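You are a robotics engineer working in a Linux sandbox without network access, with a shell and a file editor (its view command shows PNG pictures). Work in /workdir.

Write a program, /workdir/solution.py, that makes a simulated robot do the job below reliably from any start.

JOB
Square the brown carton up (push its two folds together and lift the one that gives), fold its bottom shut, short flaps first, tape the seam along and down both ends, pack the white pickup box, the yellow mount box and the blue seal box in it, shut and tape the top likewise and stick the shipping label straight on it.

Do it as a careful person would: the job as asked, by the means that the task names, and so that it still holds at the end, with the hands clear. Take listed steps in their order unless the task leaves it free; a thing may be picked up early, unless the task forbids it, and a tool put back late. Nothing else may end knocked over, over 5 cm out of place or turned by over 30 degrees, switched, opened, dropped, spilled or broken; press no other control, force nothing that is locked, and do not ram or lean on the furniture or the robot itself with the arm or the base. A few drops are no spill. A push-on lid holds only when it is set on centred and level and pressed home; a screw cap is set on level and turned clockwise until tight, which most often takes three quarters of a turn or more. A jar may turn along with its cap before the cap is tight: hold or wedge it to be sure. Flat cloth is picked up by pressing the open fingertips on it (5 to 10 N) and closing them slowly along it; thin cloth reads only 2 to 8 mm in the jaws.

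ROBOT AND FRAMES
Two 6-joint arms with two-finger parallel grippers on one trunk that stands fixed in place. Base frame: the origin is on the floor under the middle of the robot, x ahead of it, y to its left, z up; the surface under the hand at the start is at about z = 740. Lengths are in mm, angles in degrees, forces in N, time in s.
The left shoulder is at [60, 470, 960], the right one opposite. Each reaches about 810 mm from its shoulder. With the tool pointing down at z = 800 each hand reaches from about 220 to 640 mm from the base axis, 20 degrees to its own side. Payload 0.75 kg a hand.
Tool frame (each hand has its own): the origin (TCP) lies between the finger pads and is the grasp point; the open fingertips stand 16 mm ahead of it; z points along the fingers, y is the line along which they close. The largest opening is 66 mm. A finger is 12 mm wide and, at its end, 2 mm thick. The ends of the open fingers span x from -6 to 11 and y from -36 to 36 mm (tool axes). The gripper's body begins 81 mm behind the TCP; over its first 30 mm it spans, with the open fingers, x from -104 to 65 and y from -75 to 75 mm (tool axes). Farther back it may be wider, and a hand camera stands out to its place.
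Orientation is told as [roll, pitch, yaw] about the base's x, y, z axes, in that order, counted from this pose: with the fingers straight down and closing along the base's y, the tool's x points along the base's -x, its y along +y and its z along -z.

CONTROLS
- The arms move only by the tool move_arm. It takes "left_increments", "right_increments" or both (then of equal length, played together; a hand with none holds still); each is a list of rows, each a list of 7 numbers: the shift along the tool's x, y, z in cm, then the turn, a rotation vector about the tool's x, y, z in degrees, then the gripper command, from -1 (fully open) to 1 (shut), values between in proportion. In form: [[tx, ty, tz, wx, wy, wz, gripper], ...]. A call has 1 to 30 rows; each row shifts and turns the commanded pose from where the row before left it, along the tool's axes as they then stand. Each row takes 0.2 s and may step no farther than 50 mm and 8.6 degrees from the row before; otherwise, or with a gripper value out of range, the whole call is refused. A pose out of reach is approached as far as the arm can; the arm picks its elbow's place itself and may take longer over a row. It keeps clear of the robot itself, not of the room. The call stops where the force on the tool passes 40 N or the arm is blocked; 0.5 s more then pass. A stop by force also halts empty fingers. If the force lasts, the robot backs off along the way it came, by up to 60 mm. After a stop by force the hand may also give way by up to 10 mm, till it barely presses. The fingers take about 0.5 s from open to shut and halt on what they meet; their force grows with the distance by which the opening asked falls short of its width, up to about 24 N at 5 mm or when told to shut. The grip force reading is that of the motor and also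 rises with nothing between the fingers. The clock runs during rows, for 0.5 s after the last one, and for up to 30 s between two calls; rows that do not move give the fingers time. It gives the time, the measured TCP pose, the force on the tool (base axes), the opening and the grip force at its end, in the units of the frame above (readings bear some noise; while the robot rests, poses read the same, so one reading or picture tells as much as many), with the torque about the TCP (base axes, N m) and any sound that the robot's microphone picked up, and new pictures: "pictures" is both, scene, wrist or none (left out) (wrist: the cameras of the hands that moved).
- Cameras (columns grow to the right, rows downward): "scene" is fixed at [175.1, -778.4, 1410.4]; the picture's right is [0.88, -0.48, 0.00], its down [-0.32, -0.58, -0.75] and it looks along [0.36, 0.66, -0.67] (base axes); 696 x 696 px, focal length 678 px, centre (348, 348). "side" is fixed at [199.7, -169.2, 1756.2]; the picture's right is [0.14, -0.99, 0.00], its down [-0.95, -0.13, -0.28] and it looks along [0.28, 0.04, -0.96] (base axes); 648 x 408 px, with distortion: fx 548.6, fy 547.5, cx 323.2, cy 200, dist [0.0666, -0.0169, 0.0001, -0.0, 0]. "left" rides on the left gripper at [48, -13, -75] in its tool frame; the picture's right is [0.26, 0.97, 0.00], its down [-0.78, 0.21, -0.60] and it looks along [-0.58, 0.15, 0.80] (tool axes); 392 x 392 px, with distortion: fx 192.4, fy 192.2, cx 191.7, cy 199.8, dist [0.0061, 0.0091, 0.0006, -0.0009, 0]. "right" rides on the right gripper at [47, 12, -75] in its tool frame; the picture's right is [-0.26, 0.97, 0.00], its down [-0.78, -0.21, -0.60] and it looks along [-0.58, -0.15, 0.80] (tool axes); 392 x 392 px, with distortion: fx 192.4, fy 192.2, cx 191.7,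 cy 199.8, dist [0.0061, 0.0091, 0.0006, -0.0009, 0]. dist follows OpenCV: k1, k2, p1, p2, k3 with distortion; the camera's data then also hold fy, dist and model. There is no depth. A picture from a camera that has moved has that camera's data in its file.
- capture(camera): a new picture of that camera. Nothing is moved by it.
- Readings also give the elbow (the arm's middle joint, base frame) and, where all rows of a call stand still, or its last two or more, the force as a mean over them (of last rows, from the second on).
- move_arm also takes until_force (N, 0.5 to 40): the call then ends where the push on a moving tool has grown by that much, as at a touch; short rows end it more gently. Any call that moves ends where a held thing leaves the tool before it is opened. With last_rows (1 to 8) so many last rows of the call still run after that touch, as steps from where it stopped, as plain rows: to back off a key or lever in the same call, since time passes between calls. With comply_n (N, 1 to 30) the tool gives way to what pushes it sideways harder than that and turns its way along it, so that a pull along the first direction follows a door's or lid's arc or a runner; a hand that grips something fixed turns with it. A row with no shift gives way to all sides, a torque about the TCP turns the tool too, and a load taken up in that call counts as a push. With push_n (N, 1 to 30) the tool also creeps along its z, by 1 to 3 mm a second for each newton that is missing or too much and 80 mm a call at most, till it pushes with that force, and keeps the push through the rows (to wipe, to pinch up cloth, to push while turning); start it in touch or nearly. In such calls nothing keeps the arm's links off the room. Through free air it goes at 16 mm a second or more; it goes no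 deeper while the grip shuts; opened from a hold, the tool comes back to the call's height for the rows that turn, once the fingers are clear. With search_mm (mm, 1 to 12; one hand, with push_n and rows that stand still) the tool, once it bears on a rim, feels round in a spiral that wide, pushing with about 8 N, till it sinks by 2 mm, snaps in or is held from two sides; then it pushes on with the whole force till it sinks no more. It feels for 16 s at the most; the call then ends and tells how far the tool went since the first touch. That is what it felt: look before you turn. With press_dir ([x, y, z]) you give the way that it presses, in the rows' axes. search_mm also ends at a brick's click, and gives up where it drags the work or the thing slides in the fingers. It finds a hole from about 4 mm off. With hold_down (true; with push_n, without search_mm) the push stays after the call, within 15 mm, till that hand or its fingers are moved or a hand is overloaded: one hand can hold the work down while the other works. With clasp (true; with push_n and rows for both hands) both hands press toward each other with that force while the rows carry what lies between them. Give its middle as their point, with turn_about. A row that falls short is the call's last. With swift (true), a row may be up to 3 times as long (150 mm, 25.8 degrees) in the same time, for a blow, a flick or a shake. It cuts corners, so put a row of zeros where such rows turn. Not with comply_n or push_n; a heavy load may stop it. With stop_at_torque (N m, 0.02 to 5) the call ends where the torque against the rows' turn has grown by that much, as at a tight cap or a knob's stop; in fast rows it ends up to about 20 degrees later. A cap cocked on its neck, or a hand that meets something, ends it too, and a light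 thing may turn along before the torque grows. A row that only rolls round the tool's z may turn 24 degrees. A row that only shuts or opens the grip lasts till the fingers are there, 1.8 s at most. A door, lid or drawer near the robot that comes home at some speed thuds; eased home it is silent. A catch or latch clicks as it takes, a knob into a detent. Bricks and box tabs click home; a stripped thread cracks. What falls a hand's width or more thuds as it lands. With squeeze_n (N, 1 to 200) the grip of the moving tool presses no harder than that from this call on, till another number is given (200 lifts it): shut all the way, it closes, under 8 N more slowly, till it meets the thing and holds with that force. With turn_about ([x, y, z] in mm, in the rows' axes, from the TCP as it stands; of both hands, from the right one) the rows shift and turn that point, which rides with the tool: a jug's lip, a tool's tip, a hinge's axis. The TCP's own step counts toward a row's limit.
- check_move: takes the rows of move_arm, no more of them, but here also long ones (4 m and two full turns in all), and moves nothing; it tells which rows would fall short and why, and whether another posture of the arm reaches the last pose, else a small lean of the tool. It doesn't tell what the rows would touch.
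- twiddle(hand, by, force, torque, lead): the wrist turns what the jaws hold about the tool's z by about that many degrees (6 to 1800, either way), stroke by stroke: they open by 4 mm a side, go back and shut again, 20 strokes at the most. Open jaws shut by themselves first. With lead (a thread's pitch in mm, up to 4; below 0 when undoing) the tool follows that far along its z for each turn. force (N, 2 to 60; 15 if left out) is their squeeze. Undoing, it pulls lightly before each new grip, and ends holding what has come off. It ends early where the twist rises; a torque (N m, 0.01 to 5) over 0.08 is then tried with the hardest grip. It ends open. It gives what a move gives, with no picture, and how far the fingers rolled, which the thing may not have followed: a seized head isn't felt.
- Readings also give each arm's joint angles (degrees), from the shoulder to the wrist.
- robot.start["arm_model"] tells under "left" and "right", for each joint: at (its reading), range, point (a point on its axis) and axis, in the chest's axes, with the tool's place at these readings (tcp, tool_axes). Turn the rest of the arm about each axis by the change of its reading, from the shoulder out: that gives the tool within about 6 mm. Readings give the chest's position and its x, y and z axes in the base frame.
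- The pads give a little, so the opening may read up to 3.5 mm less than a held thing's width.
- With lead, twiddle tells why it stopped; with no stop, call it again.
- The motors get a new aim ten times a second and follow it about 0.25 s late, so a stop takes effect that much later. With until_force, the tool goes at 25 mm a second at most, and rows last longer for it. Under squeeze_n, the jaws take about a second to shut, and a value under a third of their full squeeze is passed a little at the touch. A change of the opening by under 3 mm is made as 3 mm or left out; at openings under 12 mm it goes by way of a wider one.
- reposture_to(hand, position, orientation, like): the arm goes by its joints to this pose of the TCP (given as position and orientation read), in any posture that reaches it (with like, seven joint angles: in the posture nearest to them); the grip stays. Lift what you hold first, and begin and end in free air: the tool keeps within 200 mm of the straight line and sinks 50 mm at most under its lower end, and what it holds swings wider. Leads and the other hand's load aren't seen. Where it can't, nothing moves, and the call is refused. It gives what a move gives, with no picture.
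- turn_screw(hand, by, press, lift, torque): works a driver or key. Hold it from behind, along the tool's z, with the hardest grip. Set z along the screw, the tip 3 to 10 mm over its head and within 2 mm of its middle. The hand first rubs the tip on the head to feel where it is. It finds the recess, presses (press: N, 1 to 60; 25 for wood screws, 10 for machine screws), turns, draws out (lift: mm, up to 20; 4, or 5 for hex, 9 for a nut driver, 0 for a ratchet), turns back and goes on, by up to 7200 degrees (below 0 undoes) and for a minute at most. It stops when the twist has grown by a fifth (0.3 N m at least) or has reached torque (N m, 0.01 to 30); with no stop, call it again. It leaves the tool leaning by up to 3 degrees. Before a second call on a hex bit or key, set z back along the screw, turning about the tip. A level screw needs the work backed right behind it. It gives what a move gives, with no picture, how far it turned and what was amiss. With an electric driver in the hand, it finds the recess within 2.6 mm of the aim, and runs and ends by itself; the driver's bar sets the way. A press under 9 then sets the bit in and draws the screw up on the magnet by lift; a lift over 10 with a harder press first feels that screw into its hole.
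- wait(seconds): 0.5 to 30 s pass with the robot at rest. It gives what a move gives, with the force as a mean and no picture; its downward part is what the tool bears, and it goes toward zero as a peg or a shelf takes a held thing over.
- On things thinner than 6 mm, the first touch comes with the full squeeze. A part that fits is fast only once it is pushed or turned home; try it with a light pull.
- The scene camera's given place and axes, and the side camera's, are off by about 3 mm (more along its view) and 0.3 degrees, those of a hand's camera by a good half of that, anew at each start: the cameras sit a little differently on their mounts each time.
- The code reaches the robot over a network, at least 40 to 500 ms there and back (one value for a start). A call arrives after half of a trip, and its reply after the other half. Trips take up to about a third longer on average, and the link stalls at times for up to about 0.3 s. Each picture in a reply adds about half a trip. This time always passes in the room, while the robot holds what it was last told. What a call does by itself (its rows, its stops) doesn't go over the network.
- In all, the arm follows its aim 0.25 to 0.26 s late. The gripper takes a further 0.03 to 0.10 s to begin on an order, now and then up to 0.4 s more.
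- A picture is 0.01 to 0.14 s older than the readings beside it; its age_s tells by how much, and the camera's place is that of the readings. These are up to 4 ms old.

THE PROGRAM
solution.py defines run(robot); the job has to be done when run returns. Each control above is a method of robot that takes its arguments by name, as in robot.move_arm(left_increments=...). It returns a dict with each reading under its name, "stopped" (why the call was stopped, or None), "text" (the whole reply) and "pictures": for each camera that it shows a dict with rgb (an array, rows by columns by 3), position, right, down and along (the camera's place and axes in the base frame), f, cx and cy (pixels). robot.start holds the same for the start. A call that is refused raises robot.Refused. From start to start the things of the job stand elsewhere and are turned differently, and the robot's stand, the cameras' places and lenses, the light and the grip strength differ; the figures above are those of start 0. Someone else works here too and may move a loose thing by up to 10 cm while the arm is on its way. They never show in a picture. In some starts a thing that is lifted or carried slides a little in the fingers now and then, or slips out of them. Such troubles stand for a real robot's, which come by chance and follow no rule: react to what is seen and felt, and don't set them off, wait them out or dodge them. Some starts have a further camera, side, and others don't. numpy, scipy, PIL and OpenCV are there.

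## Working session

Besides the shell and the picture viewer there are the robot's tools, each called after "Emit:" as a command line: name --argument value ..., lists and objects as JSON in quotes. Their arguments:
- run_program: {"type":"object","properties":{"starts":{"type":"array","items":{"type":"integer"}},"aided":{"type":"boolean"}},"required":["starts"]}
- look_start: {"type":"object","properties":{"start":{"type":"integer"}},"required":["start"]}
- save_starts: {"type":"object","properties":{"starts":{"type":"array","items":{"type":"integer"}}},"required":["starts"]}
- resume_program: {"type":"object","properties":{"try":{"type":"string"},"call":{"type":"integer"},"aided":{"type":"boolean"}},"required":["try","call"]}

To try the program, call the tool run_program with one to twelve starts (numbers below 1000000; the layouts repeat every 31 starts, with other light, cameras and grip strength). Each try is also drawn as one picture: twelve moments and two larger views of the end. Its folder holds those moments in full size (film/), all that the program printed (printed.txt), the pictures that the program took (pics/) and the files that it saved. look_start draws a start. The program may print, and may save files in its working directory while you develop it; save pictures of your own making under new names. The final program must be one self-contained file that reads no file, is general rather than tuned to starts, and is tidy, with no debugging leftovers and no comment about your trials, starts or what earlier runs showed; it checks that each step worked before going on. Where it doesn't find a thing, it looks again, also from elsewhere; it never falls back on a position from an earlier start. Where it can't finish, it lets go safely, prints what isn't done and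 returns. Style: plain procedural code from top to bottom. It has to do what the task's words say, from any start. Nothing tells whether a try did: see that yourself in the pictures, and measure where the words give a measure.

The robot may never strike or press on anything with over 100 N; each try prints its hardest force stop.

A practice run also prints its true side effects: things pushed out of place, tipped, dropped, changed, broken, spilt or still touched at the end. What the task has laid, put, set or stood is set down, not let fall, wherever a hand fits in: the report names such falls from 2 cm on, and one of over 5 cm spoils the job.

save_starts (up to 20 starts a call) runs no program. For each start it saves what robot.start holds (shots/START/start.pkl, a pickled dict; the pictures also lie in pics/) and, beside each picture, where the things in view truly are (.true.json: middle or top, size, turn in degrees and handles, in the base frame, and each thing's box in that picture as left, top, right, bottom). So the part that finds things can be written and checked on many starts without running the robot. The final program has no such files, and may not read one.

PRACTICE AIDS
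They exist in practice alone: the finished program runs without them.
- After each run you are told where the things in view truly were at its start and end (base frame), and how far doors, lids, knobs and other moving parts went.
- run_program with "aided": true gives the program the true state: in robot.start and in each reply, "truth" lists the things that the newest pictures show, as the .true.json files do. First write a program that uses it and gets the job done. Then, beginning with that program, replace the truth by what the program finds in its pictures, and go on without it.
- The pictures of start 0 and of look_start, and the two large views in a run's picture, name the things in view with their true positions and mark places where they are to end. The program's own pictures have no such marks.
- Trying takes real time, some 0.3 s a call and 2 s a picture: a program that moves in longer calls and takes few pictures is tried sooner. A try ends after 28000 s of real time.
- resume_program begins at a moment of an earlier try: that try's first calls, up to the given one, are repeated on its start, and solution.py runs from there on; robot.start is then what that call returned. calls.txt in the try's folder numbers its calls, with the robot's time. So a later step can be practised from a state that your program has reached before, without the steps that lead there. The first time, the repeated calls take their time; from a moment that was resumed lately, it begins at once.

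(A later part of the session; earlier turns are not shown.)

Emit:
resume_program --try "075_start10" --call 278 --aided true

```text
start 10: the program ran to its end; ended at 1376 s after 516 calls; force stops 0; side effects: none; picture: runs/081_start10/film.png
truly, at the start (base frame, mm): white pickup box middle [309.0, -508.0, 757.0], turned -71.0 degrees; brown carton inside top [344.0, -109.0, 818.0], turned -87.0 degrees; yellow mount box middle [366.0, 218.0, 760.0], turned 34.0 degrees; blue seal box middle [341.0, 96.0, 755.0], turned -35.0 degrees; shipping label middle [568.0, -398.0, 815.0], turned -95.0 degrees; brown carton left bottom flap middle [302.0, -76.0, 748.0], turned to 0.0 degrees (shut 90.0, open 0.0); brown carton left wall middle [387.0, -72.0, 748.0], turned to 2.0 degrees (shut 90.0, open 0.0); brown carton front bottom flap middle [300.0, -111.0, 742.0], turned to 0.0 degrees (shut 90.0, open 0.0); brown carton left top flap middle [471.0, -67.0, 748.0], turned to 0.0 degrees (shut 90.0, open 0.0); brown carton front top flap middle [477.0, -102.0, 742.0], turned to 0.0 degrees (shut 90.0, open 0.0); brown carton back wall middle [396.0, -256.0, 751.0], turned to 178.0 degrees (shut 90.0, open 0.0); brown carton back bottom flap middle [307.0, -261.0, 751.0], turned to 0.0 degrees (shut 90.0, open 0.0); brown carton back top flap middle [484.0, -252.0, 751.0], turned to 0.0 degrees (shut 90.0, open 0.0); label feeder middle [594.0, -400.0, 777.0], turned -95.0 degrees; red tape gun middle [549.0, 230.0, 769.0], turned -78.0 degrees
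truly, at the end (base frame, mm): brown carton middle [468.0, -98.0, 792.0], turned -134.0 degrees; white pickup box middle [364.0, -47.0, 764.0], turned 45.0 degrees; brown carton inside top [413.0, -44.0, 748.0], turned -134.0 degrees; yellow mount box middle [405.0, -105.0, 767.0], turned 46.0 degrees; blue seal box middle [456.0, -4.0, 762.0], turned -135.0 degrees; shipping label middle [568.0, -398.0, 815.0], turned -95.0 degrees; brown carton right top flap middle [360.0, -97.0, 839.0], turned to 90.0 degrees (shut 90.0, open 0.0); brown carton left top flap middle [464.0, 7.0, 839.0], turned to 90.0 degrees (shut 90.0, open 0.0); brown carton right wall middle [334.0, -125.0, 792.0], turned to 88.7 degrees (shut 90.0, open 0.0); brown carton left wall middle [491.0, 35.0, 792.0], turned to 88.7 degrees (shut 90.0, open 0.0); brown carton right bottom flap middle [360.0, -97.0, 745.0], turned to 89.7 degrees (shut 90.0, open 0.0); brown carton left bottom flap middle [464.0, 7.0, 745.0], turned to 89.7 degrees (shut 90.0, open 0.0); brown carton back top flap middle [384.0, -19.0, 843.0], turned to 90.3 degrees (shut 90.0, open 0.0); brown carton front top flap middle [441.0, -71.0, 843.0], turned to 90.3 degrees (shut 90.0, open 0.0); brown carton back wall middle [356.0, 8.0, 792.0], turned to 91.3 degrees (shut 90.0, open 0.0); brown carton back bottom flap middle [384.0, -19.0, 742.0], turned to 90.0 degrees (shut 90.0, open 0.0)
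truly, parts that move: brown carton left bottom flap turns from 90 (shut) to 0 (open) degrees: 0 at the start, -0.1 to 100.5 on the way, 89.7 at the end; brown carton left wall turns from 90 (shut) to 0 (open) degrees: 2 at the start, 2 to 90.3 on the way, 88.7 at the end; brown carton front bottom flap turns from 90 (shut) to 0 (open) degrees: 0 at the start, -4.2 to 90.3 on the way, 90 at the end; brown carton left top flap turns from 90 (shut) to 0 (open) degrees: 0 at the start, -0.2 to 100.6 on the way, 90 at the end; brown carton front top flap turns from 90 (shut) to 0 (open) degrees: 0 at the start, -43.4 to 90.3 on the way, 90.3 at the end; brown carton back wall turns from 90 (shut) to 0 (open) degrees: 178 at the start, 89.7 to 178 on the way, 91.3 at the end; brown carton back bottom flap turns from 90 (shut) to 0 (open) degrees: 0 at the start, -1.2 to 90.4 on the way, 90 at the end; brown carton back top flap turns from 90 (shut) to 0 (open) degrees: 0 at the start, -29.9 to 90.3 on the way, 90.3 at the end
```

```bash
cd /workdir; W=130 dev/l 081_start10 . 90 | tail -n +5
```

```text
490 844 pinched 3 3
506 874 brown carton [383 6 -90 90] 0.75 296 true [385 -1 -91] z793 sk89 bB90 fB89 rB90
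507 874 scene brown carton true [385 -2 -91] z793 sk87 
507 874 >> spread_long_flaps
528 918 brown carton [375 6 -91 95 -16 -17] 0.67 328 true [378 -3 -92] z793 sk89 bB90 fB89 lB90 bT-12 fT-19
529 918 scene brown carton true [378 -4 -92] z793 sk87 
529 918 >> pack white box
529 918 >> pick white box right
533 923 white box [315 -505 -70] 0.77 0.62 71 err [6 3 1]
537 928 white box [315 -504 -70] 0.79 1.00 57 err [6 4 1]
549 949 packed [0 1 -6]
550 949 scene packed true [379 -3 -92] z793 sk89 bB90 fB89 lB90 rB90 bT-12 fT-19
553 955 >> pack yellow box
555 959 >> pick yellow box left
559 964 yellow box [361 342 34] 0.74 0.93 72 err [-7 3 0]
563 969 yellow box [360 340 35] 0.73 0.76 55 err [-8 1 1]
574 990 packed [0 -2 -6]
575 990 scene packed true [377 -2 -91] z793 sk89 bB90 fB89 lB90 rB90 bT-12 fT-19
578 996 >> pack blue box
578 996 >> pick blue box left
582 1003 blue box [280 402 57] 0.68 0.95 60 err [-7 4 1]
586 1009 blue box [279 400 57] 0.67 0.58 57 err [-8 2 1]
599 1029 packed [-0 -0 -7]
600 1029 scene packed true [377 -2 -91] z793 sk89 bB90 fB89 lB90 rB90 bT-12 fT-19
613 1055 brown carton [376 6 -91 89 -8 -22] 0.75 422 true [378 -2 -91] z793 sk89 bB90 fB89 rB90 bT-12 fT-19
614 1055 scene brown carton true [378 -3 -92] z793 sk87 
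614 1055 >> fold_short_flaps
633 1096 brown carton [377 7 -92 91 -8 -24 52 53] 0.74 367 true [379 1 -92] z793 sk89 bB90 fB89 lB90 bT-12 fT-19 lT50 rT50
634 1096 scene brown carton true  sk87 
634 1096 >> start_back_flap
644 1118 rolled [62 -28 17] [-62 -29 18]
645 1118 scene rolled true [379 2 -92] z793 sk89 fB89 lB90 rB90 bT-12 fT44 lT100 rT100
650 1125 back flap [68 -20 6] [-70 -22 7]
651 1125 scene back flap true [376 2 -92] z793 sk89 fB90 lB90 rB90 bT-12 fT71 lT93 rT92
664 1150 brown carton [374 7 -92 91 -12 37] 0.62 428 true [375 1 -92] z793 sk89 bB90 fB90 lB90 bT-12 fT35 lT87 rT84
665 1150 scene brown carton true  sk87 
665 1150 >> shut_long_flaps
665 1150 >> swing
686 1192 brown carton [375 -5 -136 93 -11 19] 0.20 462 true [415 -42 -135] z793 sk89 bB90 fB90 rB90 bT-12 fT34 lT87 rT83
687 1192 scene brown carton true  sk87 
687 1192 brown carton [413 -36 -134 90 -10 37] 0.73 563 true  sk87 
688 1192 scene brown carton true  sk87 
702 1218 back flap down [54 -39 3] [54 -35 9]
703 1218 scene back flap down true [416 -43 -135] z793 sk89 bB90 fB90 lB90 bT-14 fT90 lT90 rT90
713 1239 long flaps [-15 23 3] [54 -38 3]
714 1239 scene long flaps true [416 -43 -135] z793 sk89 bB90 fB90 lB90 bT90 fT90 lT90 rT90
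716 1244 held [55 -14 -1]
717 1244 scene held true [415 -42 -134] z793 sk89 bB90 fB90 lB90 rB90 bT90 fT90 lT90 rT90
717 1244 >> pick tape gun left
722 1255 tape gun [561 288 -75] 0.63 0.96 142 err [-4 7 0]
727 1261 tape gun [562 288 -75] 0.64 0.79 105 err [-3 7 0]
732 1268 >> run_tape
736 1278 roller [-50 175 -45] [-49 176 -43] [-1 -1 -1] 
737 1281 roller [-50 107 -45] [-52 109 -45] [1 -2 -1] 
738 1283 roller [-110 125 -45] [-108 122 -43] [-1 0 -3] 
739 1285 roller [-160 115 -40] [-160 116 -39] [-0 -0 -3] 
740 1287 roller [-160 0 -30] [-160 -0 -28] [-1 -0 -5] 
741 1288 roller [-140 0 -52] [-138 2 -66] [-2 -2 6] 
742 1289 roller [-140 0 -52] [-139 1 -55] [-3 -3 9] 
743 1290 roller [-126 0 -52] [-124 -1 -51] [-3 -2 8] rip
744 1292 roller [-124 0 -30] [-122 -1 -33] [-3 -1 10] rip
745 1293 roller [-124 0 -8] [-121 -1 -7] [-3 -0 10] rip
746 1294 roller [-124 0 16] [-110 -3 18] [-3 2 8] 
747 1296 roller [-100 0 18] [-102 4 19] [-2 -1 8] 
748 1297 roller [-94 0 16] [-102 1 12] [5 -2 0] rip
749 1298 roller [-94 0 16] [-93 -1 12] [4 -1 0] 
752 1304 roller [-34 0 12] [-19 -2 12] [-2 0 0] rip, rip
753 1307 roller [26 0 12] [36 0 5] [-6 0 0] rip, rip
754 1310 roller [81 0 12] [89 5 -4] [-9 -2 0] rip
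760 1317 roller [109 0 12] [116 1 -7] [-15 -3 0] rip
761 1318 roller [130 0 4] [124 -4 5] [-10 1 -1] 
762 1319 roller [130 0 4] [128 -2 6] [-8 2 -3] 
763 1321 roller [127 0 -13] [126 1 -11] [0 1 -4] 
764 1322 roller [127 0 -33] [125 1 -29] [0 1 -7] rip
765 1323 roller [127 0 -55] [124 0 -54] [0 1 -8] snap, rip
766 1326 roller [127 0 -55] [123 -1 -58] [0 2 -5] 
767 1328 roller [162 0 -55] [163 1 -56] [-1 1 -3] 
768 1330 heard snap
768 1330 roller [187 0 42] [184 1 32] [2 -1 5] snap
769 1331 >> put left
787 1363 brown carton [410 -40 -133 91] 0.69 327 true [412 -45 -135] z792 sk89 bB90 lB90 rB90 bT90 fT90 lT90 rT90
788 1363 scene brown carton true  sk87 
788 1363 >> stick_label
788 1363 >> swing
793 1376 ERROR [('run', 6), ('steps', 79), ('stick_label', 1778), ('turn_to', 1459), ('swing', 1443), ('go', 386), ('move', 329), 
794 1376 scene error true [412 -45 -135] z792 sk89 bB90 lB90 rB90 bT90 fT90 lT90 rT90
794 1376 end, real 1138 s, cpu 15
```

```bash
cd /workdir; cp -r dev/p /tmp/p_081; W=130 dev/l 081_start10 . 400 | head -75 | grep -v "scene brown"; grep ERROR runs/081_start10/log.txt | cut -c150-500; tail -5 runs/081_start10/printed.txt
```

```text
== 081_start10
278 462 >> fold_short_flaps
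297 504 brown carton [379 5 -88 87 48 52] 0.87 378 true [380 -1 -89] z866 sk87 lB50 rB50
298 504 >> start_back_flap
308 528 rolled [61 -29 20] [-63 -31 20]
309 528 scene rolled true [382 -1 -89] z866 sk88 bB43 lB100 rB100 bT3
314 535 back flap [68 -19 9] [-67 -21 8]
315 535 scene back flap true [375 -4 -89] z867 sk89 bB70 lB88 rB97 bT-3
328 556 brown carton [375 5 -88 88 36] 0.76 407 true [377 -0 -89] z866 sk89 bB35 lB84 rB87 bT2
329 556 >> shut_long_flaps
345 586 back flap down [55 -42 5] [54 -35 9]
346 586 scene back flap down true [382 -4 -135] z866 sk89 bB90 fB-4 lB90 rB90
357 606 long flaps [-16 23 6] [55 -40 5]
358 606 scene long flaps true [381 -3 -134] z866 sk89 bB90 fB90 lB90 rB90 fT3
360 611 held [55 -10 0]
361 611 scene held true [371 7 -134] z866 sk89 bB90 fB87 lB90 rB90 bT-4 fT12
361 611 >> pick tape gun left
365 620 tape gun [558 300 -78] 0.65 0.93 164 err [-4 6 1]
369 625 tape gun [559 301 -79] 0.69 0.79 110 err [-3 7 0]
374 632 >> run_tape
378 643 roller [-50 175 -45] [-49 176 -43] [-1 -1 -1] 
379 646 roller [-50 107 -45] [-51 111 -45] [-0 -4 -2] 
380 646 roller [-50 107 -45] [-51 107 -44] [1 -4 -2] 
381 648 roller [-110 125 -45] [-108 122 -45] [-1 -2 -2] 
382 650 roller [-160 115 -40] [-158 114 -40] [-3 -1 -3] 
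383 652 roller [-160 0 -30] [-160 -1 -29] [-3 -1 -4] 
384 653 roller [-140 0 -52] [-140 1 -63] [-2 -1 5] 
385 654 roller [-140 0 -52] [-140 -0 -55] [-2 -1 7] 
386 656 roller [-126 0 -52] [-123 -2 -49] [-2 1 5] 
387 657 roller [-123 0 -30] [-121 0 -32] [-2 0 6] rip
388 658 roller [-123 0 -8] [-120 -1 -8] [-2 1 6] rip
389 660 roller [-123 0 16] [-112 -1 18] [-2 2 5] 
390 661 roller [-99 0 18] [-102 1 22] [-0 1 5] 
391 662 roller [-93 0 16] [-102 -1 18] [7 1 0] rip
392 663 roller [-93 0 16] [-93 1 18] [7 0 0] 
395 669 roller [-33 0 18] [-16 -3 18] [1 1 0] rip, rip
396 672 roller [27 0 18] [38 3 10] [-4 0 0] rip, rip
397 675 roller [82 0 18] [90 4 3] [-7 -1 0] rip, rip
402 682 roller [110 0 18] [118 3 -0] [-14 -3 0] rip
403 683 roller [131 0 10] [123 -4 11] [-8 -0 -1] 
404 684 roller [131 0 10] [129 -1 11] [-6 1 -2] 
405 685 roller [128 0 -7] [127 -2 7] [0 2 -13] 
406 686 roller [128 0 -7] [129 -0 -11] [0 2 -10] 
407 687 roller [128 0 -27] [128 2 -29] [0 1 -8] rip
408 688 roller [128 0 -49] [127 -0 -50] [0 1 -7] 
409 691 roller [128 0 -49] [124 -3 -49] [0 3 -8] 
410 693 roller [163 0 -49] [163 4 -54] [0 -0 -4] 
411 695 heard snap
411 695 roller [188 0 48] [187 2 49] [1 -2 -4] snap
412 696 >> put left
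429 727 brown carton [372 0 -134 89] 0.79 317 true [373 -5 -134] z866 sk89 bB90 fB89 lB90 rB90 bT2
430 727 >> tip_over
430 727 >> swing
452 765 brown carton [364 2 -88 88] 0.40 390 true [419 -2 -89] z866 sk89 bB90 fB89 lB90 rB90
453 765 brown carton [419 5 -89 88] 0.73 372 true  sk87 
478 822 brown carton [421 6 -90 92] 0.80 334 true [425 0 -91] z818 sk89 bB90 fB89 lB90 rB90
479 822 >> stand_up
490 844 pinched 3 3
506 874 brown carton [383 6 -90 90] 0.75 296 true [385 -1 -91] z793 sk89 bB90 fB89 rB90
507 874 >> spread_long_flaps
528 918 brown carton [375 6 -91 95 -16 -17] 0.67 328 true [378 -3 -92] z793 sk89 bB90 fB89 lB90 bT-12 fT-19
529 918 >> pack white box
529 918 >> pick white box right
533 923 white box [315 -505 -70] 0.77 0.62 71 err [6 3 1]
537 928 white box [315 -504 -70] 0.79 1.00 57 err [6 4 1]
549 949 packed [0 1 -6]
550 949 scene packed true [379 -3 -92] z793 sk89 bB90 fB89 lB90 rB90 bT-12 fT-19
] Trouble('the left hand cannot reach [515.  73. 819.]')
```

View /workdir/runs/081_start10/film.png

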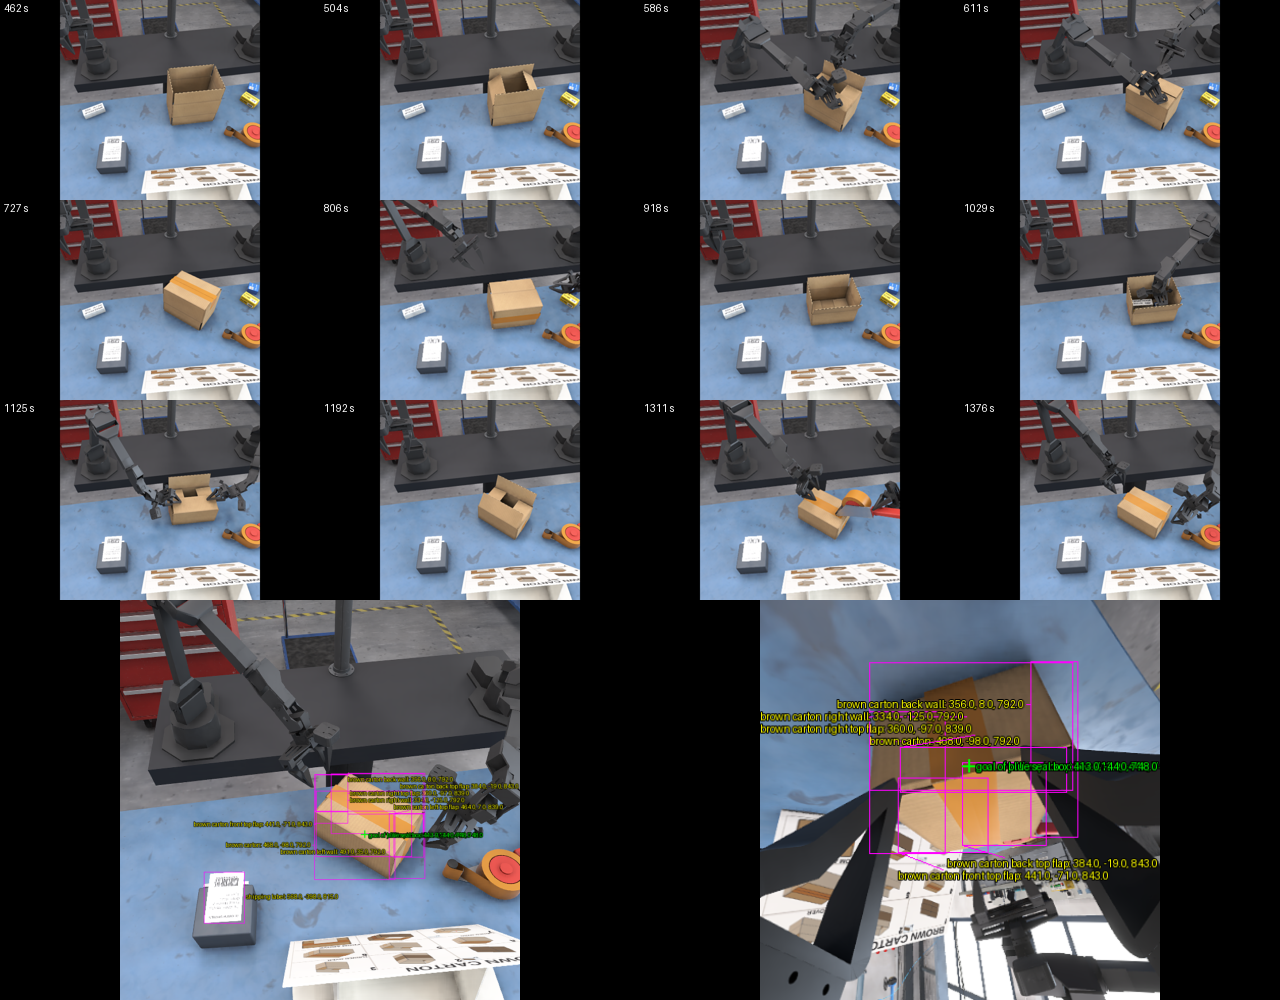

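```bash
cd /workdir; wc -l dev/p/*.py
```

```text
  241 dev/p/0_geometry.py
  277 dev/p/1_0motion.py
   70 dev/p/1a_shapes.py
  223 dev/p/2_vision.py
  219 dev/p/3_survey.py
  117 dev/p/4_handling.py
  254 dev/p/5_erect.py
  199 dev/p/6_flaps.py
   81 dev/p/7_tape.py
  133 dev/p/8_pack.py
   69 dev/p/9_run.py
 1883 total
```

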